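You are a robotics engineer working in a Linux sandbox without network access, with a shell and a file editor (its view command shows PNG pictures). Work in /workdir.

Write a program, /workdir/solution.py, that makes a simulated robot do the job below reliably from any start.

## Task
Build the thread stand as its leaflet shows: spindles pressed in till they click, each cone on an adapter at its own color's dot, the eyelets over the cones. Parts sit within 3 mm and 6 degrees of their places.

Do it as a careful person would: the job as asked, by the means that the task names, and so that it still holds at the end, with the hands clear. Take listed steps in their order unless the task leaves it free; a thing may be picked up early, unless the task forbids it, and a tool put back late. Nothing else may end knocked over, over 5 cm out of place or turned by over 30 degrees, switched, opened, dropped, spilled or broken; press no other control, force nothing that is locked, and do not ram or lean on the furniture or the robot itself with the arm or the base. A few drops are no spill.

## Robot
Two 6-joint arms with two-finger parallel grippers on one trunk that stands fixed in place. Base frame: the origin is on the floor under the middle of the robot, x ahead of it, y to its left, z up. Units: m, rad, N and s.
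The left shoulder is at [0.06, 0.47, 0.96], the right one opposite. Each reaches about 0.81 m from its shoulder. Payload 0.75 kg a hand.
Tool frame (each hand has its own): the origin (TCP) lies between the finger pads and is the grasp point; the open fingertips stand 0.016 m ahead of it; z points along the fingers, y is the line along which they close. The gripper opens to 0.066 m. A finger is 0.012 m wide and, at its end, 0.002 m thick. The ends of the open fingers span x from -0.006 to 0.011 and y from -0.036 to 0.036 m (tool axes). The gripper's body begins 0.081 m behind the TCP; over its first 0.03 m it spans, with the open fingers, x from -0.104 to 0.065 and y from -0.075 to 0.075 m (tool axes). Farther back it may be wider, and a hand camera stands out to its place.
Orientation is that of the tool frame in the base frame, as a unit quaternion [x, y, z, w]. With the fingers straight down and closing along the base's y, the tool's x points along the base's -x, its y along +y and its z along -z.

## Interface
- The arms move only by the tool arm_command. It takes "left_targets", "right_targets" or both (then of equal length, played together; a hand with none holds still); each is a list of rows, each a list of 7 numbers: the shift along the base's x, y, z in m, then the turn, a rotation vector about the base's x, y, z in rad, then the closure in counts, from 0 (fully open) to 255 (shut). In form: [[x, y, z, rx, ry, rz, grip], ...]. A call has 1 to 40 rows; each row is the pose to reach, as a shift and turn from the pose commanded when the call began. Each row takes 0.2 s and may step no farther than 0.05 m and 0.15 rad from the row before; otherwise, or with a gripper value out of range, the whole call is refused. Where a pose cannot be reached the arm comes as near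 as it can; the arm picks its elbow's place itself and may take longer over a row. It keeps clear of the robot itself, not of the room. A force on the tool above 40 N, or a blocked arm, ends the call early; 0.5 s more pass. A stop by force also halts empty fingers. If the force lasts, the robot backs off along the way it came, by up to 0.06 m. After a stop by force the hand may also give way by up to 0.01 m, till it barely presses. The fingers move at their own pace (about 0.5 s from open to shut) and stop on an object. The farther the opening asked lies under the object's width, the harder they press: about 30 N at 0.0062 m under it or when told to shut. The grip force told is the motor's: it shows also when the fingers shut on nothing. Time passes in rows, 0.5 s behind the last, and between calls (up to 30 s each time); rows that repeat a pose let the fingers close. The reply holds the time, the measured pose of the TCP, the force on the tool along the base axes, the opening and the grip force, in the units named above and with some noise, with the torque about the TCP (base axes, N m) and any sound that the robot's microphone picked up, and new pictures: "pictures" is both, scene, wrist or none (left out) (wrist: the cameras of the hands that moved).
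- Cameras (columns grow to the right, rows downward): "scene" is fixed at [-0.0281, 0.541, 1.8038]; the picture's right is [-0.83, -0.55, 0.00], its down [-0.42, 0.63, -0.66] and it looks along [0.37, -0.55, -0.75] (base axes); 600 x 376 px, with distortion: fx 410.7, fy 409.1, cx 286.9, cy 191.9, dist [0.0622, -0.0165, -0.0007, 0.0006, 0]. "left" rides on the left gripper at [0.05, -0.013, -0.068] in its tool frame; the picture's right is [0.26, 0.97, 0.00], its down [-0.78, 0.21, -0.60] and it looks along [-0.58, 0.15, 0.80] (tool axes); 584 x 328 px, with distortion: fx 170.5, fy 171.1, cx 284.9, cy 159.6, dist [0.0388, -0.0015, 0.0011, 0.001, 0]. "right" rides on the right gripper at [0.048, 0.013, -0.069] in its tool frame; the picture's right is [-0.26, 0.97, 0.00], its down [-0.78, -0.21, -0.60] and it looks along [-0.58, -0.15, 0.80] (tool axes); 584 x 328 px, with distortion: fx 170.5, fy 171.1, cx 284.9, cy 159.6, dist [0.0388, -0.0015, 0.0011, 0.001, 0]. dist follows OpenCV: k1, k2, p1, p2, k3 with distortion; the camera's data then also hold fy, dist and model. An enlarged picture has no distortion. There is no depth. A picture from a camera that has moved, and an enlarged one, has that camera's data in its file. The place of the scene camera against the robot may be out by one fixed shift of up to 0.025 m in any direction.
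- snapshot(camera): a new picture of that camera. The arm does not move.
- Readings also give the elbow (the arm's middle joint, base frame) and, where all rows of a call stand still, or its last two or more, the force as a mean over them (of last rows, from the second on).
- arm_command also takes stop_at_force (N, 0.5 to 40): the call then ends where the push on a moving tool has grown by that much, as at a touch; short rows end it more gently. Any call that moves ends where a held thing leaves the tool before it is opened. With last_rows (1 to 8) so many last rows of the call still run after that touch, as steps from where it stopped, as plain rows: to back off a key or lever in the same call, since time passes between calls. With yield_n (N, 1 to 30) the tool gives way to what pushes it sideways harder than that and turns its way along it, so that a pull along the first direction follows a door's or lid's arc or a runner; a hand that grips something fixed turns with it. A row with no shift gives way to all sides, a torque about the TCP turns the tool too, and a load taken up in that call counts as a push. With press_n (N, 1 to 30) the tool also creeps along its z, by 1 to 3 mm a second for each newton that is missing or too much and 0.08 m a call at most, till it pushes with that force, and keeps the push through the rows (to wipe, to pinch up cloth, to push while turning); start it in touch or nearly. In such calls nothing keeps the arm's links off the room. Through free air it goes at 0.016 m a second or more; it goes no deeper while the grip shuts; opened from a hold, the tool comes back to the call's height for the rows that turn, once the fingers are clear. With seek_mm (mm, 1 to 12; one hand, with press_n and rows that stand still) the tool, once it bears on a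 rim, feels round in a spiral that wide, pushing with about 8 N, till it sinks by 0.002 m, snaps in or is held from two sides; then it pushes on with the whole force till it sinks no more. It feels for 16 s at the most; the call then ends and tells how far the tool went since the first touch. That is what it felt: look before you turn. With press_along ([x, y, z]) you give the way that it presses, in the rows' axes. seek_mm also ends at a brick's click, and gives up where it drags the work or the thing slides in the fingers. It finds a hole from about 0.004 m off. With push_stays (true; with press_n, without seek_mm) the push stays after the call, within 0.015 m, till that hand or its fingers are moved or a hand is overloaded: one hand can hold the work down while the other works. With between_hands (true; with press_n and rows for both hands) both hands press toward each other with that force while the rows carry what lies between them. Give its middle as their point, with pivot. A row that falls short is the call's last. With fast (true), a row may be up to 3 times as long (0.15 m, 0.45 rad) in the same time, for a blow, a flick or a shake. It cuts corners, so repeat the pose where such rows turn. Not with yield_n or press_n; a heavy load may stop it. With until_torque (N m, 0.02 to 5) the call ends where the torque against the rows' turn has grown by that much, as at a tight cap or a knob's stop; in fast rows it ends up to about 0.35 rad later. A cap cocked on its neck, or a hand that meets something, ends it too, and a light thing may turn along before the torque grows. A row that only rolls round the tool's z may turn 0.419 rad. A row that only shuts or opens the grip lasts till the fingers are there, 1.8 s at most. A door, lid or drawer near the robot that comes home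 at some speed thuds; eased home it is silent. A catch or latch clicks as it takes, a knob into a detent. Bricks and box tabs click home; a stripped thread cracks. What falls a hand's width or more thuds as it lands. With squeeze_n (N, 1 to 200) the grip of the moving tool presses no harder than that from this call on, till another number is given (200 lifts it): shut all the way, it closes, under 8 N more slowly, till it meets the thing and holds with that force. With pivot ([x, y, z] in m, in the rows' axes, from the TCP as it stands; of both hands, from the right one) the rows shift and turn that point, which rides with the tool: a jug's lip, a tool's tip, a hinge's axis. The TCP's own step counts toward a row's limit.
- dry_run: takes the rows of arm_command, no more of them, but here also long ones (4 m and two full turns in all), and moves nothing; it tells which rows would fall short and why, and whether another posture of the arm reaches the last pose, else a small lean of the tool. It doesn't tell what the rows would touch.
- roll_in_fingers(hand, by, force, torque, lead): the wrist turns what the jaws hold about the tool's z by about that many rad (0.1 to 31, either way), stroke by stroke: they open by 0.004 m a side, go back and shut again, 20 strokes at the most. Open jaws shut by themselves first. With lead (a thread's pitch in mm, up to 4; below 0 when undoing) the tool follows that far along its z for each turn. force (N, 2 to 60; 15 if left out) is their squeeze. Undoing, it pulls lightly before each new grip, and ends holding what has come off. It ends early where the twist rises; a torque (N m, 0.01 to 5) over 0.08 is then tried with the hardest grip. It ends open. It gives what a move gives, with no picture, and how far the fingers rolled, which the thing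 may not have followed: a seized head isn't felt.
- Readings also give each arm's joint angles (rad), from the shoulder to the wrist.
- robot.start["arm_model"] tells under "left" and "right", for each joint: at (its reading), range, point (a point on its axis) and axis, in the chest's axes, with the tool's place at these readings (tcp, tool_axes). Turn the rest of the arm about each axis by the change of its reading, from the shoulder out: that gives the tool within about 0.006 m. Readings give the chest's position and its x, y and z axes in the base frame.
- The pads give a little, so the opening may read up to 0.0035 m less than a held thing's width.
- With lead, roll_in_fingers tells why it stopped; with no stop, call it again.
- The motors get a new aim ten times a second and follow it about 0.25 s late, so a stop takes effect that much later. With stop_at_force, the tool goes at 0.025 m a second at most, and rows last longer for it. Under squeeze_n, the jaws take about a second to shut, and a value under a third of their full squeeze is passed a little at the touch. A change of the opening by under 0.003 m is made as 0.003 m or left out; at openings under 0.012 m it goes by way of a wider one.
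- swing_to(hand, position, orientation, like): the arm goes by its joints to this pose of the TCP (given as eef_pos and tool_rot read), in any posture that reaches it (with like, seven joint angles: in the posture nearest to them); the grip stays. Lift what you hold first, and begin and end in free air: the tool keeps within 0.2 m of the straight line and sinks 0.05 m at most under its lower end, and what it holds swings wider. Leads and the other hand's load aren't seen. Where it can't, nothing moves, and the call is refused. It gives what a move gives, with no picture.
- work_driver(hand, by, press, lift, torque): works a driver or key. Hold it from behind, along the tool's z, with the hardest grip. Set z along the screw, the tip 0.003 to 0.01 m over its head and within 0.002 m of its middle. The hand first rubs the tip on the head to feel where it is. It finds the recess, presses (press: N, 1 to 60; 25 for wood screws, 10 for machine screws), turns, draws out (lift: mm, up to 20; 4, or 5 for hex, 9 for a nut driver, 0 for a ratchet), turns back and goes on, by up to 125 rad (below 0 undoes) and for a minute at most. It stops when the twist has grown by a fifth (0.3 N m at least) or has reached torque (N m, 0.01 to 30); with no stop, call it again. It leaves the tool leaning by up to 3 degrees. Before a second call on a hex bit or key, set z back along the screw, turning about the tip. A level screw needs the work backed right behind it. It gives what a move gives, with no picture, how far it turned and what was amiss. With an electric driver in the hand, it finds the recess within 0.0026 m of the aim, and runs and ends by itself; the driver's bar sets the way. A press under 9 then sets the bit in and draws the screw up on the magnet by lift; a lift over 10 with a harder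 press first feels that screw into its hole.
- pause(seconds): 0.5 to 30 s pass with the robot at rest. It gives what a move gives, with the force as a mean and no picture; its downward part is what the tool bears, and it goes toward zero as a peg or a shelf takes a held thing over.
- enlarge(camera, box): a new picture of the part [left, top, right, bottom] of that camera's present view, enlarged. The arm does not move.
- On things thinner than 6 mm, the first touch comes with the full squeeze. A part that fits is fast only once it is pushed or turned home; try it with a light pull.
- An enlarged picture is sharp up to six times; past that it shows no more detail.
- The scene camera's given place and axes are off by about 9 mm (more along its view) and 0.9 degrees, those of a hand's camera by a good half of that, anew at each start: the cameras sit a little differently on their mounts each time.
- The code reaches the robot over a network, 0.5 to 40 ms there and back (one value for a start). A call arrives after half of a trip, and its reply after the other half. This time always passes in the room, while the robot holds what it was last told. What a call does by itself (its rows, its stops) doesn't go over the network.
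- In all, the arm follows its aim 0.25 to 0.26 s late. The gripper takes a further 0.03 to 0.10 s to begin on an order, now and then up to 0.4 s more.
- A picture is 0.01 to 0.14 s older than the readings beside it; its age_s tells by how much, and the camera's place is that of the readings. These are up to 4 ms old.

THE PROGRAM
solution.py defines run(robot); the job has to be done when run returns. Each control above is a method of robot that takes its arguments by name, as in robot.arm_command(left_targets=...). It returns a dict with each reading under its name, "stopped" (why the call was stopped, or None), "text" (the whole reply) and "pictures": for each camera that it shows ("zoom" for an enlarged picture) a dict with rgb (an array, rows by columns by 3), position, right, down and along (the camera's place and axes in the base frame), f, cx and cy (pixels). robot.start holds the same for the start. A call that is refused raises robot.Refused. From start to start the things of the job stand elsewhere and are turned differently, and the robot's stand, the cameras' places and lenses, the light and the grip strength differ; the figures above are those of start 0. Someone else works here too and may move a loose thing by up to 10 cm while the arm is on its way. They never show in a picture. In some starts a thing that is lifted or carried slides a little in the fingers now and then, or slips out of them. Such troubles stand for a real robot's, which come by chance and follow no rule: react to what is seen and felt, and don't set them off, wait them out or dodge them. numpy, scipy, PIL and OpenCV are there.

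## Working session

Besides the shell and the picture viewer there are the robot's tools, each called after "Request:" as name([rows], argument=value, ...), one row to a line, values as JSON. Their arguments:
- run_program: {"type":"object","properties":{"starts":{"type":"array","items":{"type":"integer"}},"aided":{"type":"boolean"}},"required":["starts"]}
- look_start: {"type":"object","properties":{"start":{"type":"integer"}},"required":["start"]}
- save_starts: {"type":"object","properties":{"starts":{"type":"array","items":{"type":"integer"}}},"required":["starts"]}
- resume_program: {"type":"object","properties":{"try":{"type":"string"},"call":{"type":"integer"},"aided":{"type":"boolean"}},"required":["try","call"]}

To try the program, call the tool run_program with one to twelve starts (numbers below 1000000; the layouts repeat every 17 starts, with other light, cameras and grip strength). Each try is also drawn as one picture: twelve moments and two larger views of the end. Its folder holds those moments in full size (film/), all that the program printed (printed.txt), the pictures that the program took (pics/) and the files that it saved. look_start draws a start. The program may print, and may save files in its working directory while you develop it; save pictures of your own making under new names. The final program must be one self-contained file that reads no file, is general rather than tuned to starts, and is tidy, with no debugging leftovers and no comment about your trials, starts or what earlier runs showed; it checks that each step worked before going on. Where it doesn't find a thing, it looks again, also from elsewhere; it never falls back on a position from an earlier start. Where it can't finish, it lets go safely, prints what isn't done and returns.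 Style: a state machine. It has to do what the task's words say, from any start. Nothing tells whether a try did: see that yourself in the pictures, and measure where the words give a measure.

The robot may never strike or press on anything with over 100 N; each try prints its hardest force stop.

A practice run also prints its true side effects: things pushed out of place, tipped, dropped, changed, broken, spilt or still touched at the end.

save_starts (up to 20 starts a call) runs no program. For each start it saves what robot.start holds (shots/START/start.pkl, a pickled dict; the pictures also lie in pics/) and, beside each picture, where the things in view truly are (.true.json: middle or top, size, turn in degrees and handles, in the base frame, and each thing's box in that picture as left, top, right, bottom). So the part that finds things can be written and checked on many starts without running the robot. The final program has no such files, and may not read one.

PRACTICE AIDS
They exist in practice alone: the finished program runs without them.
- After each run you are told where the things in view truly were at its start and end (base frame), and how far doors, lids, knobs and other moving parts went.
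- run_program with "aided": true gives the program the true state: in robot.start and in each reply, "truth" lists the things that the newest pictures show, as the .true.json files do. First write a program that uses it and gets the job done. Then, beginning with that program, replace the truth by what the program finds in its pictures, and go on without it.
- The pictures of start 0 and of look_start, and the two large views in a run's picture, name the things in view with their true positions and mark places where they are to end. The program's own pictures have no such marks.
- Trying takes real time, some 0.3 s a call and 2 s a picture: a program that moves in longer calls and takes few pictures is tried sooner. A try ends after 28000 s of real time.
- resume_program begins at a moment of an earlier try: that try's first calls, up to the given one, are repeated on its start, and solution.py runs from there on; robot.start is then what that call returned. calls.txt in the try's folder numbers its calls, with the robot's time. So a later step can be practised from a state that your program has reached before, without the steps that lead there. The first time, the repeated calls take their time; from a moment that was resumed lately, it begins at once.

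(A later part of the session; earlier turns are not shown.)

```bash
cd /workdir/dev; cat bench.py belief.py
```

```text
from arm import *
from kinds import *
from itertools import permutations

# ---------------------------------------------------------------- keeping track of the table

SURE = 0.55
# The table's far left corner is for the chest of drawers: it is neither searched nor entered.
CORNER = Shape(grain=40.0).box(300, 500, 0, 250), shift(0.79, 0.63, TABLE)
SUPPORTS = {"base": PLATE_TOP, "rack": RACK_TOP}
HANDLED = (SPINDLE, ADAPTER, CONE, MAST, BAR)
RACKED = {"mast": [RACK_SLOT], "spindle": RACK_HOLES}


class Bench:
    """The robot's arms and cameras, and all that they have found on the table."""

    def __init__(self, robot):
        self.belief, self.things = Belief(), []
        self.arms = [Arm(self.belief, robot, side) for side in ("left", "right")]
        self.overview = Camera(self.belief, robot, "scene")
        self.front, self.back, self.wall = 0.2, 0.9, -0.8

    def other(self, arm):
        return self.arms[arm is self.arms[0]]

    def all(self, name):
        return [thing for thing in self.things if thing.kind.name == name and thing.present]

    def one(self, name):
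        return next(iter(self.all(name)), None)

    def loose(self, name):
        return [thing for thing in self.all(name) if not thing.parent]

    def mislaid(self):
        """The kinds of the things that are no longer where they were."""
        return [kind for kind in KINDS.values() if any(thing.kind is kind and thing.misses for thing in self.things)]

    def complete(self):
        """Whether all that is to be handled, and all that is tall enough to be in the way, has been found."""
        return all(len(self.all(kind.name)) == kind.count for kind in KINDS.values()
                   if kind.shape in HANDLED or kind.shape.bounds[1][2] > 0.1)

    def obstacles(self, *but):
        """The solids to keep clear of, those that may have gone included."""
        return [thing.solid for thing in self.things if thing not in but] + [CORNER]

    def solids(self, *but):
        return [thing.solid for thing in self.things if thing.present and thing not in but] + [CORNER]

    def blockers(self, camera, *but):
        """What may hide things from a camera; of its own arm, only the fingers are in front of it."""
        parts = [arm.body()[:1 if arm is camera.arm else None] for arm in self.arms]
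        return self.solids(*but) + sum(parts, [])

    def calibrate_hand(self, arm):
        """Learn where the hand's camera sits from how it sees the open fingers."""
        tips = Thing(self.belief, Kind("fingers", fingers(arm.width), "black", least_cover=0.2), np.eye(4),
                     spread(0, 0), arm)
        ends = tips.corners[tips.kind.shape.vertices[:, 2] > 0]
        near = np.r_[ends, ends - arm.pose[:3, 2] * 0.025]
        return all([arm.camera.measure(arm.camera.take(points), tips, []) for points in (None, near)])

    def panorama(self):
        """One sharp picture of the whole table from the fixed camera."""
        camera = self.overview
        whole = camera.shoot()
        self.find_table(camera.develop(whole))
        ends = np.linspace(self.wall, 0.42, 7)
        tiles = [camera.shoot(box_corners((self.front, a, TABLE), (self.front + 0.33, b, TABLE + 0.05)))
                 for a, b in zip(ends, ends[1:])]
        region = box_corners((self.front - 0.03, self.wall, TABLE), (self.back, 0.42, TABLE + 0.25))
        return camera.develop(mosaic(whole, tiles, region))

    def find_table(self, picture):
        """Where the table's front edge and the wall at its right end are."""
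        picture.pose = self.overview.pose
        mask = cv2.morphologyEx((picture.likeness("table") > 0.5).astype(np.uint8), cv2.MORPH_OPEN, np.ones((3, 3)))
        x, y, _ = picture.on_level(np.c_[columns, rows], TABLE).T
        near = (x > 0.15) & (x < 1.0) & (y > -0.95) & (y < 0.4)
        if near.sum() > 200:
            self.front, self.back = np.percentile(x[near], (0.7, 99))
            self.wall = np.percentile(y[near & (x < 0.65)], 0.5)

    def in_view(self, camera, picture, thing):
        """The share of a thing that the picture should show, unless it is too small there to tell."""
        shape, T = thing.solid
        if shape.ball[1] * picture.f[0] < 12 * np.linalg.norm(thing.middle - picture.eye):
            return 0.0
        return len(core_in_view(picture, shape, T, self.blockers(camera, thing))) / len(shape.core)

    def measure(self, camera, picture, thing):
        found = camera.measure(picture, thing, self.blockers(camera, thing))
        if found:
            thing.quality, thing.misses = max(thing.quality, found.share * found.cover), 0
        return found

    def track(self, camera, picture, thing, doubts, slides=()):
        """Measure a thing, and again allowing for each doubt or slide; such a fit counts if it is clearly better."""
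        before, outcomes, still = self.belief.saved(), [], np.zeros(6)
        for k, (step, doubt) in enumerate([(still, 0), *((s, doubts[0]) for s in slides), *((still, d) for d in doubts)]):
            self.belief.restore(before)
            thing.nudge(step)
            thing.loosen(doubt)
            found = self.measure(camera, picture, thing)
            if found:
                outcomes.append((merit(found) * found.share / (1.25 if k else 1), k, found, self.belief.saved()))
            if found and found.share > (0.88 if len(slides) else 0.7):
                break
        _, _, found, after = max(outcomes, default=(0, 0, None, self.belief.saved()))
        self.belief.restore(after)
        picture.pose = camera.pose
        return found

    def review(self, camera, picture, things):
        """Measure those that the picture should show, and count a miss for a loose one that is plainly not there."""
        shown = {thing: self.in_view(camera, picture, thing) for thing in things}
        due = sorted((thing for thing in things if shown[thing] > 0.35), key=lambda t: -t.quality * t.kind.shape.ball[1])
        before, outcomes = self.belief.saved(), []
        # The first one measured sets the view for the others; where many of them then fail, another goes first.
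        for first in range(3):
            self.belief.restore(before)
            failed = [thing for thing in due[first:] + due[:first] if not self.measure(camera, picture, thing)]
            outcomes.append((sum(thing.quality for thing in failed), first, failed, self.belief.saved()))
            if len(due) < first + 3 or sum(thing.quality > SURE for thing in failed) < 2:
                break
        _, _, failed, after = min(outcomes)
        self.belief.restore(after)
        picture.pose = camera.pose
        for thing in failed:
            if shown[thing] > 0.7 and not thing.parent:
                self.miss(thing)

    def miss(self, thing):
        thing.quality, thing.misses = 0.0, thing.misses + 1
        if thing.misses > 3 and thing.kind.name != "base":
            self.things.remove(thing)

    def study(self, camera, picture):
        self.review(camera, picture, self.things)
        self.look_for(camera, picture, KINDS.values())

    def look_for(self, camera, picture, kinds):
        """Look in a picture for those things of these kinds that are not known surely."""
        for kind in kinds:
            if kind.name in RACKED:
                self.look_in_rack(camera, picture, kind)
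            if sum(thing.quality > SURE or bool(thing.parent) for thing in self.all(kind.name)) < kind.count:
                self.look_on_table(camera, picture, kind)

    def enter(self, camera, picture, kind, seen, level):
        """Add a thing that has just been sighted; where that makes one too many, the least sure one gives way."""
        thing = Thing(self.belief, kind, kind.settled(seen, level), kind.doubt(seen, 0.04))
        found = camera.measure(picture, thing, self.blockers(camera), seen)
        if found:
            thing.quality = found.share * found.cover
            self.things.append(thing)
            alike = [other for other in self.things if other.kind is kind]
            if len(alike) > kind.count:
                unsure = [other for other in alike if other.misses or not other.parent]
                self.replace(min(unsure, key=lambda other: other.quality), thing)

    def replace(self, old, new):
        self.things.remove(old)
        for thing in self.things:
            if thing.parent is old:
                thing.parent = new

    def look_in_rack(self, camera, picture, kind):
        for rack in self.all("rack"):
            doubt = spread((2 * MM, 4 * MM, 0), (0.7 * DEG, 0.7 * DEG, 2 * DEG), rack.pose[:3, :3])
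            for T in (rack.pose @ twin @ shift(*place) for twin in rack.kind.twins for place in RACKED[kind.name]):
                blockers = self.blockers(camera)
                if self.has_room(picture, kind, T, blockers, rack):
                    found = fit(picture, kind.shape, kind.paint, T, doubt, blockers, 1)
                    if kind.matches(found) and self.has_room(picture, kind, found.pose, blockers, rack):
                        self.enter(camera, picture, kind, found.pose, T[2, 3])

    def look_on_table(self, camera, picture, kind):
        """Explain the patches of a kind's colour that no known thing accounts for, the largest first."""
        known, spent = self.accounted_for(camera, picture, kind), ~picture.over(self.front, self.back, self.wall)
        for _ in range(2 * kind.count + 2):
            blob = self.largest_blob(picture, kind, ~(known | spent))
            if blob is None:
                return
            found, level = self.explain(camera, picture, kind, blob, known)
            if found:
                self.enter(camera, picture, kind, found.pose, level)
                known |= grown(picture.silhouette(kind.shape, found.pose), 2)
            else:
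                spent |= blob

    def dot_colours(self, camera, picture):
        """The colours of the base's dots in the order of its holes, or None unless the picture leaves no doubt."""
        base = self.one("base")
        dots = apply(base.pose, DOTS)
        pixels = picture.project(dots)
        shown = picture.inside(pixels, 3) & ~hidden_by(self.blockers(camera, base), picture.eye, dots)
        likeness = np.array([sample(picture.likeness(colour), pixels) for colour in COLOURS]) * shown
        order = max(permutations(range(4)), key=lambda order: likeness[order, range(4)].sum())
        return [COLOURS[k] for k in order] if (likeness[order, range(4)] > 0.15).sum() >= 3 else None

    def accounted_for(self, camera, picture, kind):
        """The pixels of known things, but for those on a flat top that look more like a thing of this kind."""
        known = np.zeros((picture.height, picture.width), bool)
        for thing in (thing for thing in self.things if thing.present):
            own = picture.silhouette(*thing.solid)
            if thing.kind.name in SUPPORTS and kind.shape in HANDLED:
                own &= picture.likeness(kind.paint) < np.maximum(picture.likeness(thing.kind.paint), 0.5)
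            known |= grown(own, int(thing.kind.roughness * picture.f[0] / np.linalg.norm(thing.middle - picture.eye)))
        for solid in self.blockers(camera, *self.things):
            known |= picture.silhouette(*solid)
        return grown(known, 2)

    def largest_blob(self, picture, kind, free):
        """The largest patch of the kind's colour that could be a good part of such a thing."""
        seeds = ((picture.likeness(kind.paint) > 0.5) & free).astype(np.uint8)
        _, labels, stats, middles = cv2.connectedComponentsWithStats(seeds)
        for k in 1 + np.argsort(-stats[1:, cv2.CC_STAT_AREA])[:12]:
            x, y, _ = picture.on_level(middles[k], TABLE + kind.shape.ball[0][2])[0]
            whole = picture.silhouette(kind.shape, shift(x, y) @ kind.rests[0]).sum()
            if stats[k, cv2.CC_STAT_AREA] > max(0.12 * whole, 25):
                return labels == k
        return None

    def levels(self, picture, kind, blob):
        """The heights of the tops on which a patch of the picture may lie."""
        middle, levels = np.argwhere(blob).mean(0)[::-1], [TABLE]
        for name, top in SUPPORTS.items():
            for support in self.all(name) if kind.shape in HANDLED else []:
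                point = picture.on_level(middle, TABLE + top + 0.012) - EZ * 0.014
                levels += [TABLE + top] if support.kind.shape.distance(apply(inv(support.pose), point)) < 0.01 else []
        return levels

    def explain(self, camera, picture, kind, blob, known):
        """The best fit of a resting thing of this kind to a patch of its colour, if any will do, and its level."""
        blockers, fits = self.blockers(camera), [(0, 0, None, TABLE)]
        for level in self.levels(picture, kind, blob):
            for T in self.guesses(picture, kind, blob, known, level):
                if not self.has_room(picture, kind, T, blockers) or spill(picture, kind, T, known) > kind.most_spill + 0.25:
                    continue
                doubt = kind.doubt(T, 0.002 + 0.06 * kind.shape.ball[1] + 2 * kind.roughness) + camera.level_doubt(T[:3, 3])
                found = fit(picture, kind.shape, kind.paint, T, doubt, blockers, 2)
                beside = spill(picture, kind, found.pose, known) / kind.most_spill
                if kind.matches(found) and beside < 1 and self.has_room(picture, kind, found.pose, blockers):
                    usual = np.allclose(T[2], kind.rests[0][2])
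                    fits.append((merit(found) * (1 - 0.4 * beside) * (4 + usual), len(fits), found, level))
        return max(fits)[2:]

    def guesses(self, picture, kind, blob, known, level):
        """The few resting poses in which the thing accounts for most of its colour."""
        likeness, beyond = picture.likeness(kind.paint), ~picture.over(self.front, self.back, self.wall)
        hope = likeness * np.where(beyond, 1 - 0.7 * likeness.mean(where=beyond) if beyond.any() else 1, 1)
        hope = cv2.GaussianBlur(np.where(known, 0.4, hope).astype(np.float32), (0, 0), 1.5)
        hope[[0, -1]] = hope[:, [0, -1]] = 0.3
        tilts = kind.tilts + kind.leanings
        poses = np.array([T for tilt in tilts for T in placings(picture, kind, tilt, level, blob, hope)])
        masks = (picture.silhouette(kind.shape, T) for T in poses)
        gains = [(hope[mask] - 0.4).sum() * (blob[mask].sum() > 0.08 * mask.sum()) for mask in masks]
        gains = gains * (poses[:, 0, 3] > self.front)
        places = np.c_[poses[:, :2, 3] / kind.shape.ball[1], 2 * poses[:, :3, 2], poses[:, :2, 1] * (not kind.round)]
        chosen = distinct(np.arange(len(poses)), places, gains, 0.5, min(3 * len(tilts), 8))
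        guesses = [poses[k] for k in chosen if gains[k] > max(0.6 * gains.max(), 0)]
        if kind.symmetry == 1 and kind.most_yaw == np.pi:
            middles = [apply(T, kind.shape.core.mean(0)) for T in guesses]
            guesses += [flat(2 * x, 2 * y, 0, np.pi) @ T for T, (x, y, _) in zip(guesses, middles)]
        return guesses

    def has_room(self, picture, kind, T, blockers, *but):
        """Whether most of such a thing would be in plain view, and not inside another one."""
        core = apply(T, kind.shape.core)
        skins = {other.shape: 2 * other.roughness for other in KINDS.values()}
        return (len(core_in_view(picture, kind.shape, T, blockers)) > 0.5 * len(core)
                and all((shape.distance(apply(inv(S), core)) < skins.get(shape, 0) - 0.8 * MM).mean() < 0.2
                        for shape, S in self.solids(*but)))


def placings(picture, kind, tilt, level, blob, hope):
    """Poses at rest with that tilt which put the thing onto the blob, and as much of it as can be onto hopeful pixels."""
    rng, rest = np.random.default_rng(0), shift(z=level - TABLE) @ kind.resting(tilt)
    turns, radius = bool(tilt % 180) or not kind.round, kind.shape.ball[1]
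    core, n = apply(rest, kind.shape.core[::2]), 4000 if turns else 400
    rays, yaws = picture.rays(rng.choice(np.argwhere(blob)[:, ::-1], n)), rng.uniform(-1, 1, n) * kind.most_yaw * turns
    pinned = np.einsum("nij,nj->ni", turn(0, 1, yaws), rng.choice(core, n))
    offsets = picture.eye + rays * ((pinned[:, 2] - picture.eye[2]) / rays[:, 2])[:, None] - pinned
    tries = np.c_[offsets[:, :2], yaws]
    for stray in (0.12, 0.05, 0):
        points = core @ turn(0, 1, -tries[:, 2]) + tries[:, None] * (1, 1, 0)
        places = np.c_[tries[:, :2] / radius, np.cos(tries[:, 2]), np.sin(tries[:, 2])]
        best = distinct(tries, places, sample(hope, picture.project(points)).mean(1), 0.2, 16)
        jitter = rng.normal(size=(40, 1, 3)) * (radius, radius, turns) * stray
        tries = np.r_[best, (best + jitter).reshape(-1, 3)]
    return [flat(x, y, 0, yaw) @ rest for x, y, yaw in best]


def spill(picture, kind, T, known):
    """How much that looks like the thing lies round it; a true sighting stands out from its surroundings."""
    own = picture.silhouette(kind.shape, T)
    ring = grown(own, 6) & ~grown(own, 2)
    alike = np.where(known | (kind.shape is not MAST), picture.likeness(kind.paint), picture.likeness(kind.sheen))
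    return alike[ring].sum() / max(ring.sum(), 1)
from vis import *
from kin import *

# ---------------------------------------------------------------- what is where, and how surely


class Belief:
    """One Kalman filter over the arms' joint offsets, the cameras' mounts and the poses of all things."""

    def __init__(self):
        self.frames, self.cov = [], np.zeros((0, 0))

    def add(self, frame):
        self.frames.append(frame)
        self.cov = np.pad(self.cov, (0, 6))
        return slice(len(self.cov) - 6, len(self.cov))

    def saved(self):
        return self.cov.copy(), [dict(vars(frame)) for frame in self.frames]

    def restore(self, saved):
        self.cov = saved[0].copy()
        for frame, state in zip(self.frames, saved[1]):
            vars(frame).update(state)

    def relation(self, thing, viewer):
        """How a thing's pose against the viewer depends on the error terms, and its covariance."""
        point = thing.pose[:3, 3]
        H = thing.slope(point) - viewer.slope(point)
        return H, H @ self.cov @ H.T

    def learn(self, H, info, pull, noise):
        """Take in a measurement of H @ errors plus noise, given as its information matrix and vector."""
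        gain = self.cov @ H.T @ np.linalg.inv(np.eye(6) + info @ (H @ self.cov @ H.T + noise))
        step = gain @ pull
        self.cov = self.cov - gain @ info @ H @ self.cov
        self.cov = (self.cov + self.cov.T) / 2
        for frame in self.frames:
            frame.nudge(step[frame.index])


class Frame:
    """A pose that is estimated, in the room or riding on a parent frame."""

    def __init__(self, belief, T, cov, parent=None):
        self.belief, self.index = belief, belief.add(self)
        self.put(T, cov, parent)

    def put(self, T, cov, parent=None):
        """Forget what was known; T and cov are in the parent's axes."""
        self.local, self.parent = T, parent
        self.belief.cov[self.index] = 0
        self.belief.cov[:, self.index] = 0
        self.loosen(cov)

    def loosen(self, cov):
        self.belief.cov[self.index, self.index] += cov

    def nudge(self, d):
        self.local = moved(self.local, d)

    @property
    def pose(self):
        return self.parent.pose @ self.local if self.parent else self.local

    def slope(self, point):
        """The shift and turn at a point riding on this frame, for each error term."""
        J = self.parent.slope(point) if self.parent else np.zeros((6, len(self.belief.cov)))
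        axes = self.parent.pose[:3, :3] if self.parent else np.eye(3)
        J[:, self.index] = leverage_at(point - self.pose[:3, 3], axes)
        return J


class Camera(Frame):
    """A camera whose true mount is learnt from what it sees."""

    def __init__(self, belief, robot, name, arm=None):
        self.robot, self.name, self.arm, self.casts = robot, name, arm, []
        self.view = Picture(robot.start["pictures"][name])
        if arm:
            self.told_mount = inv(arm.reading) @ self.view.pose
            super().__init__(belief, self.told_mount, spread(5 * MM, 0.6 * DEG), arm)
        else:
            super().__init__(belief, self.view.pose, spread(14 * MM, 0.8 * DEG))

    def pixels(self, points):
        self.view.pose = self.pose
        return self.view.project(points)

    def level_doubt(self, point):
        """Covariance of the table's height and slant at a point, as this camera sees it."""
        J = self.slope(point) * np.c_[[0, 0, 1, 1, 1, 0]]
        return J @ self.belief.cov @ J.T

    def shoot(self, points=None):
        """The data of a new picture: the whole view, or enlarged to what it takes to show the points."""
        size = np.array([self.view.width, self.view.height])
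        part = 1.0
        if points is not None:
            pixels = self.pixels(points).clip(0, size)
            part = max((np.ptp(pixels, axis=0) / size).max() * 1.05, 1 / 6)
        if part > 0.8:
            return self.robot.snapshot(camera=self.name)["pictures"][self.name]
        corner = ((pixels.min(0) + pixels.max(0) - part * size) / 2).clip(0, size * (1 - part))
        box = [int(v) for v in np.r_[corner, corner + part * size]]
        return self.robot.enlarge(camera=self.name, box=box)["pictures"]["zoom"]

    def develop(self, data):
        """The picture, with the camera's estimated pose and its colour cast."""
        picture = Picture(data)
        if self.arm:
            self.arm.creep_to(picture.pose @ inv(self.told_mount))
        picture.pose = self.pose
        table = picture.table_tone()
        if table is not None:
            self.casts.append(table)
        if self.casts:
            picture.cast[:2] = np.median(self.casts, axis=0)[:2]
        picture.cast[2] = picture.cast[2] if table is None else table[2]
        return picture

    def take(self, points=None):
        return self.develop(self.shoot(points))

    def measure(self, picture, thing, blockers, seen=None):
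        """Fit the thing to a picture just taken and, if it is really there, learn from that."""
        picture.pose, T, kind = self.pose, thing.pose, thing.kind
        H, doubt = self.belief.relation(thing, self)
        doubt = 1.5 * doubt + kind.model_doubt
        found = (fit(picture, kind.shape, kind.sheen, T, doubt, blockers) if seen is None
                 else refine(picture, kind.shape, kind.paint, seen, T, doubt, blockers))
        step = gap(found.pose, T)
        pull = np.linalg.solve(doubt, step)
        if not kind.tracks(found) or step @ pull > 25:
            return None
        self.belief.learn(H, found.info, pull + found.info @ step, kind.model_doubt)
        picture.pose = self.pose
        return found
```

```bash
cd /workdir/dev; cat geo.py shapes.py
```

```text
import numpy as np
import cv2
from scipy.spatial.transform import Rotation

# ---------------------------------------------------------------- geometry

MM = 0.001
DEG = np.pi / 180
EX, EY, EZ = np.eye(3)


def unit(v):
    v = np.asarray(v, float)
    return v / np.maximum(np.linalg.norm(v, axis=-1, keepdims=True), 1e-12)


def rot(vector):
    return cv2.Rodrigues(np.asarray(vector, float))[0]


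def rotvec(R):
    return Rotation.from_matrix(R).as_rotvec()


def pose(R=None, p=(0, 0, 0)):
    T = np.eye(4)
    if R is not None:
        T[:3, :3] = R
    T[:3, 3] = p
    return T


def shift(x=0.0, y=0.0, z=0.0):
    return pose(None, (x, y, z))


def inv(T):
    return pose(T[:3, :3].T, -T[:3, :3].T @ T[:3, 3])


def apply(T, points):
    return np.asarray(points, float) @ T[:3, :3].T + T[:3, 3]


def moved(T, d):
    """T shifted by d[:3] and turned about its own origin by d[3:], both in the outer axes."""
    return pose(rot(d[3:]) @ T[:3, :3], T[:3, 3] + d[:3])


def gap(T, S):
    """The d for which moved(S, d) is T."""
    return np.r_[T[:3, 3] - S[:3, 3], rotvec(T[:3, :3] @ S[:3, :3].T)]


def flat(x, y, z, yaw=0.0):
    return pose(rot(EZ * yaw), (x, y, z))


def yaw_of(T):
    return np.arctan2(T[1, 0], T[0, 0])


def along(axis, p=(0, 0, 0)):
    """A pose at p whose z is the given axis."""
    z = unit(axis)
    x = unit(np.cross(EY if abs(z[1]) < 0.9 else EX, z))
    return pose(np.c_[x, np.cross(z, x), z], p)


def box_corners(low, high):
    return np.array([(x, y, z) for x in (low[0], high[0]) for y in (low[1], high[1]) for z in (low[2], high[2])])


def angle(a, b):
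    return np.arccos(np.clip(unit(a) @ unit(b), -1, 1))


def wrap(a):
    return (a + np.pi) % (2 * np.pi) - np.pi
from geo import *
from functools import cached_property, lru_cache
from scipy.spatial import ConvexHull

# ---------------------------------------------------------------- shapes


class Shape:
    """A rigid thing as convex solids, sharp edges and round walls. Built in mm, kept in m."""

    def __init__(self, step=1.5, grain=5.0):
        self.step, self.grain = step, grain
        self.solids, self.corners, self.walls, self.painted = [], [], [], slice(None)
        self.points, self.tangents, self.weights = np.zeros((0, 3)), np.zeros((0, 3)), np.zeros(0)

    def solid(self, corners):
        corners = np.asarray(corners, float) * MM
        self.solids.append(np.unique(ConvexHull(corners).equations.round(7), axis=0))
        self.corners.append(corners)
        return self

    def frustum(self, r0, z0, r1, z1, at=(0, 0), wall=True):
        a = np.linspace(0, 2 * np.pi, 20, endpoint=False)
        ring = np.c_[np.cos(a), np.sin(a)]
        self.solid(np.r_[np.c_[ring * r0 + at, z0 + 0 * a], np.c_[ring * r1 + at, z1 + 0 * a]])
        if wall:
            self.walls.append(np.r_[r0, z0, r1, z1, at] * MM)
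        return self

    def box(self, lx, ly, z0, z1, at=(0, 0), corner=0.0):
        x, y, k = lx / 2, ly / 2, corner * 0.6
        return self.solid([(at[0] + sx * (x - dx), at[1] + sy * (y - dy), z) for sx in (-1, 1) for sy in (-1, 1)
                           for dx, dy in {(k, 0), (0, k)} for z in (z0, z1)])

    def edge(self, points, tangents, weight):
        self.points = np.r_[self.points, points * MM]
        self.tangents = np.r_[self.tangents, unit(tangents)]
        self.weights = np.r_[self.weights, np.full(len(points), weight)]
        return self

    def line(self, a, b, weight=1.0, count=None):
        a, b = np.asarray(a, float), np.asarray(b, float)
        n = count or max(2, int(np.linalg.norm(b - a) / self.step))
        t = np.linspace(0, 1, n + 2)[1:-1, None]
        return self.edge(a + t * (b - a), np.tile(b - a, (n, 1)), weight)

    def circle(self, r, z, at=(0, 0), weight=1.0, count=None):
        a = np.linspace(0, 2 * np.pi, count or max(16, int(2 * np.pi * r / self.step)), endpoint=False)
        c, s = np.cos(a), np.sin(a)
        return self.edge(np.c_[at[0] + r * c, at[1] + r * s, z + 0 * a], np.c_[-s, c, 0 * a], weight)

    def outline(self, lx, ly, z, at=(0, 0), corner=0.0, weight=1.0, count=None):
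        x, y = lx / 2, ly / 2
        for s in (-1, 1):
            self.line((at[0] - x + corner, at[1] + s * y, z), (at[0] + x - corner, at[1] + s * y, z), weight, count)
            self.line((at[0] + s * x, at[1] - y + corner, z), (at[0] + s * x, at[1] + y - corner, z), weight, count)
        return self

    def uprights(self, lx, ly, z0, z1, at=(0, 0), weight=1.0):
        for sx in (-1, 1):
            for sy in (-1, 1):
                x, y = at[0] + sx * lx / 2, at[1] + sy * ly / 2
                self.line((x, y, z0), (x, y, z1), weight)
        return self

    @cached_property
    def vertices(self):
        return np.concatenate(self.corners)

    @cached_property
    def bounds(self):
        return self.vertices.min(0), self.vertices.max(0)

    @cached_property
    def ball(self):
        """Middle and radius of a ball round the whole shape."""
        middle = np.mean(self.bounds, axis=0)
        return middle, np.linalg.norm(self.vertices - middle, axis=1).max()

    @cached_property
    def cloud(self):
        """Points spread over the surface, about one grain apart."""
        points = [self.vertices]
        for corners in self.corners:
            for a, b, c in corners[ConvexHull(corners).simplices]:
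                n = int(2 * max(np.linalg.norm(v) for v in (b - a, c - a, c - b)) / (self.grain * MM)) + 1
                u, v = np.mgrid[:n + 1, :n + 1].reshape(2, -1, 1) / n
                points.append((a + u * (b - a) + v * (c - a))[(u + v)[:, 0] < 1.001])
        points = np.concatenate(points)
        return points[np.unique(np.round(points / (self.grain * MM)), axis=0, return_index=True)[1]]

    @cached_property
    def core(self):
        """Some points well inside the shape, where a picture must show its colour."""
        rng = np.random.default_rng(0)
        areas = np.array([ConvexHull(corners).area for corners in self.corners[self.painted]])
        points = []
        for corners, n in zip(self.corners[self.painted], np.round(72 * areas / areas.sum()).astype(int)):
            a, b = rng.choice(corners, (2, n))
            inset = min(0.2, 0.012 / self.ball[1])
            points.append((1 - inset) * (a + rng.random((n, 1)) ** 2 * (b - a)) + inset * corners.mean(0))
        return np.concatenate(points)

    def distance(self, points):
        """How far the points lie outside the shape (never overstated); negative inside."""
        return np.min([(points @ planes[:, :3].T + planes[:, 3]).max(-1) for planes in self.solids], axis=0)

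    def hides(self, eye, points, slack=-0.15 * MM):
        """Which of the points lie behind one of the solids (grown by slack), seen from the eye."""
        hidden = np.zeros(len(points), bool)
        rays = points - eye
        for planes in self.solids:
            outside = planes[:, :3] @ eye + planes[:, 3] - slack
            rate = rays @ planes[:, :3].T
            t = -outside / np.where(np.abs(rate) < 1e-12, 1e-12, rate)
            hidden |= np.where(rate < 0, t, 0).max(1) < np.where(rate >= 0, t, 1).min(1)
        return hidden

    def contour(self, eye):
        """Points, tangents and weights of the edges that show from the eye."""
        points, tangents, weights = [self.points], [self.tangents], [self.weights]
        for r0, z0, r1, z1, x, y in self.walls:
            ex, ey = eye[0] - x, eye[1] - y
            c = (r0 + (r1 - r0) / (z1 - z0) * (eye[2] - z0)) / max(np.hypot(ex, ey), 1e-9)
            if abs(c) >= 1:
                continue
            n = max(2, int(abs(z1 - z0) / MM / self.step))
            t = np.linspace(0, 1, n + 2)[1:-1, None]
            for a in np.arctan2(ey, ex) + np.array([-1, 1]) * np.arccos(c):
                low = np.array([x + r0 * np.cos(a), y + r0 * np.sin(a), z0])
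                high = np.array([x + r1 * np.cos(a), y + r1 * np.sin(a), z1])
                points.append(low + t * (high - low))
                tangents.append(np.tile(unit(high - low), (n, 1)))
                weights.append(np.ones(n))
        points, tangents, weights = map(np.concatenate, (points, tangents, weights))
        shown = ~self.hides(eye, points)
        return points[shown], tangents[shown], weights[shown]


TABLE = 0.909
PLATE_TOP = 0.018
HOLES = [np.array([-0.0139, y, PLATE_TOP]) for y in (0.099, 0.033, -0.033, -0.099)]
DOTS = [np.array([-0.0427, hole[1], 0.0185]) for hole in HOLES]
SOCKET_FLOOR, SOCKET_DEPTH = np.array([0.0342, 0.0, 0.006]), 0.032
RACK_TOP = 0.028
RACK_HOLES = [np.array([0.0, y, RACK_TOP]) for y in (0.111, 0.053, -0.005, -0.063)]
RACK_SLOT = np.array([0.0, -0.118, 0.006])
PEG, FLANGE, SPINDLE_TOP = 0.011, 0.004, 0.064
ADAPTER_TOP, CONE_TOP = 0.026, 0.082
MAST_SHOULDER, MAST_TOP = 0.140, 0.158
FINGERTIP = np.array([0.0035, 0.0, 0.016])
OPEN = 0.066


def base_shape():
    s = Shape(5.0, 8.0).box(100, 264, 4, 18, corner=8).box(21.5, 38, 18, 38, (34.2, 0), 3)
    s.outline(100, 264, 18, corner=9).outline(100, 264, 4, corner=9, weight=0.4)
    for hole, dot in zip(HOLES, DOTS):
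        s.circle(4.2, 18, hole[:2] / MM, count=20).circle(4.95, 18.5, dot[:2] / MM, count=20)
    return s.outline(21.5, 38, 38, (34.2, 0), 3, 0.6, 8).outline(8.8, 24.9, 38, (34.2, 0), count=8)


def rack_shape():
    s = Shape(4.0, 5.0).box(48, 290, 0, 28, corner=4)
    return s.outline(48, 290, 28, corner=5).outline(48, 290, 0, corner=5, weight=0.4)


def spindle_shape():
    s = Shape(1.5, 3.0).frustum(4, -10, 4, 0).frustum(3, -11, 4, -10, wall=False).frustum(18, 0, 18, 4)
    s.frustum(5.5, 4, 5.5, 61).frustum(5.5, 61, 3.6, 64)
    return s.circle(3, -11, weight=0.4).circle(18, 0).circle(18, 4).circle(3.6, 64, weight=0.6)


def adapter_shape():
    s = Shape(1.5, 3.0).frustum(12.6, 0, 10.4, 26).circle(12.6, 0).circle(10.4, 26)
    return s.circle(5.9, 26).circle(5.9, 0)


def cone_shape():
    s = Shape(2.5, 4.0).frustum(23, 0, 23, 3).frustum(22, 3, 16.1, 70).frustum(16.1, 70, 15, 72, wall=False)
    s.painted = slice(1, 2)
    s.frustum(10.5, 72, 9.6, 82).circle(23, 0).circle(16.1, 70, weight=0.4)
    return s.circle(10.5, 72, weight=0.6).circle(9.6, 82).circle(6.35, 82).circle(13.3, 0)


def mast_shape():
    s = Shape(2.0, 4.0).box(8, 24, 0, 140).box(8, 14, 140, 156)
    s.solid(np.r_[box_corners((-4, -7, 156), (4, 7, 156)), box_corners((-2.8, -5.8, 158), (2.8, 5.8, 158))])
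    s.uprights(8, 24, 2, 140).outline(8, 24, 140, count=10).uprights(8, 14, 140, 156)
    return s.outline(8, 14, 156, count=8).outline(5.6, 11.6, 158, count=8).outline(5, 21, 0, count=6)


def bar_shape():
    s = Shape(3.0, 4.0).box(20, 32, 0, 16, corner=2).box(10, 208, 0, 6)
    for z in (0, 16):
        s.outline(19.8, 31.8, z, corner=2, count=8).outline(8.6, 14.8, z, count=6)
    s.outline(9.9, 208, 6.3).outline(9.9, 208, 0.2, weight=0.5)
    for hole in HOLES:
        at = (-48.1, hole[1] / MM)
        s.frustum(6, 2, 6, 4.3, at, wall=False).box(38, 2.6, 2, 4.3, (-24, at[1]))
        s.circle(6, 4.3, at).circle(2.9, 4.3, at, count=10)
        for d in (-1.35, 1.35):
            s.line((-41, at[1] + d, 3.3), (-8, at[1] + d, 3.3), 0.6)
    return s


def turned_shape(step, *profile):
    """A round thing from its (radius, height) pairs."""
    s = Shape(step, 2 * step)
    for low, high in zip(profile, profile[1:]):
        s.frustum(*low, *high)
    return s.circle(*profile[0]).circle(*profile[-1])


def leaflet_shape():
    s = Shape(8.0, 20.0).solid([(x, y, z) for x, z in ((-93, 0), (96, 0), (42, 265)) for y in (-210, 210)])
    for x, z in ((-93, 0), (42, 265)):
        s.line((x, -210, z), (x, 210, z))
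    return s.line((-93, -210, 0), (42, -210, 265)).line((-93, 210, 0), (42, 210, 265))


@lru_cache(maxsize=None)
def finger_shape(tenths):
    """Both fingers in the tool's frame, with the tips so many tenths of a mm apart."""
    s = Shape(1.5, 4.0)
    for side in (-1, 1):
        def corner(near, outer, back):
            return (3.5 + (5 + 0.2 * back if near else -5 - 0.355 * back),
                    side * (tenths / 20 + (1.8 + 0.45 * back if outer else 0.1 * back)), 16 - back)
        root = [(x, side * (tenths / 20 + y), z) for x, z in ((-27, -56), (26, -56), (-17, -81), (17, -81))
                for y in (7, 29)]
        s.solid([corner(near, outer, back) for near in (0, 1) for outer in (0, 1) for back in (0, 52)])
        s.solid([corner(near, outer, 52) for near in (0, 1) for outer in (0, 1)] + root)
        for near, outer, weight in ((0, 0, 1), (0, 1, 1), (1, 1, 1), (1, 0, 0.5)):
            s.line(corner(near, outer, 0), corner(near, outer, 30), weight)
        s.line(corner(0, 0, 0), corner(1, 0, 0), 2.0, 8)
    return s


def fingers(width):
    return finger_shape(int(round(width / MM * 10)))


def palm_shape(side):
    """The rest of the hand: rail, hand camera, motor, the large camera on its stalk, and the wrist."""
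    s = Shape(grain=8.0).box(44, 154, -113, -81).box(50, 24, -94, -68, (43, 13 if side == "right" else -13))
    s.box(70, 40, -150, -108, (-12, 0)).box(40, 20, -140, -118, (-58, 0)).box(60, 60, -225, -150)
    return s.solid([(x, y, z) for x, z in ((-104, -97), (-118, -122), (-78, -143), (-62, -118)) for y in (-27, 27)])


BASE, RACK, SPINDLE, ADAPTER = base_shape(), rack_shape(), spindle_shape(), adapter_shape()
CONE, MAST, BAR = cone_shape(), mast_shape(), bar_shape()
LEAFLET, VASE = leaflet_shape(), turned_shape(5.0, (36, 0), (55, 65), (47, 110), (25, 155), (35, 201))
DISH, SPOOL = turned_shape(5.0, (32, 0), (58, 18), (70, 42)), turned_shape(2.0, (14, 0), (14, 42))
THIMBLE = turned_shape(1.5, (10, 0), (8, 18), (5, 22))
LINK = Shape(grain=15.0).frustum(45, -40, 45, 320)
PALM = {side: palm_shape(side) for side in ("left", "right")}
```

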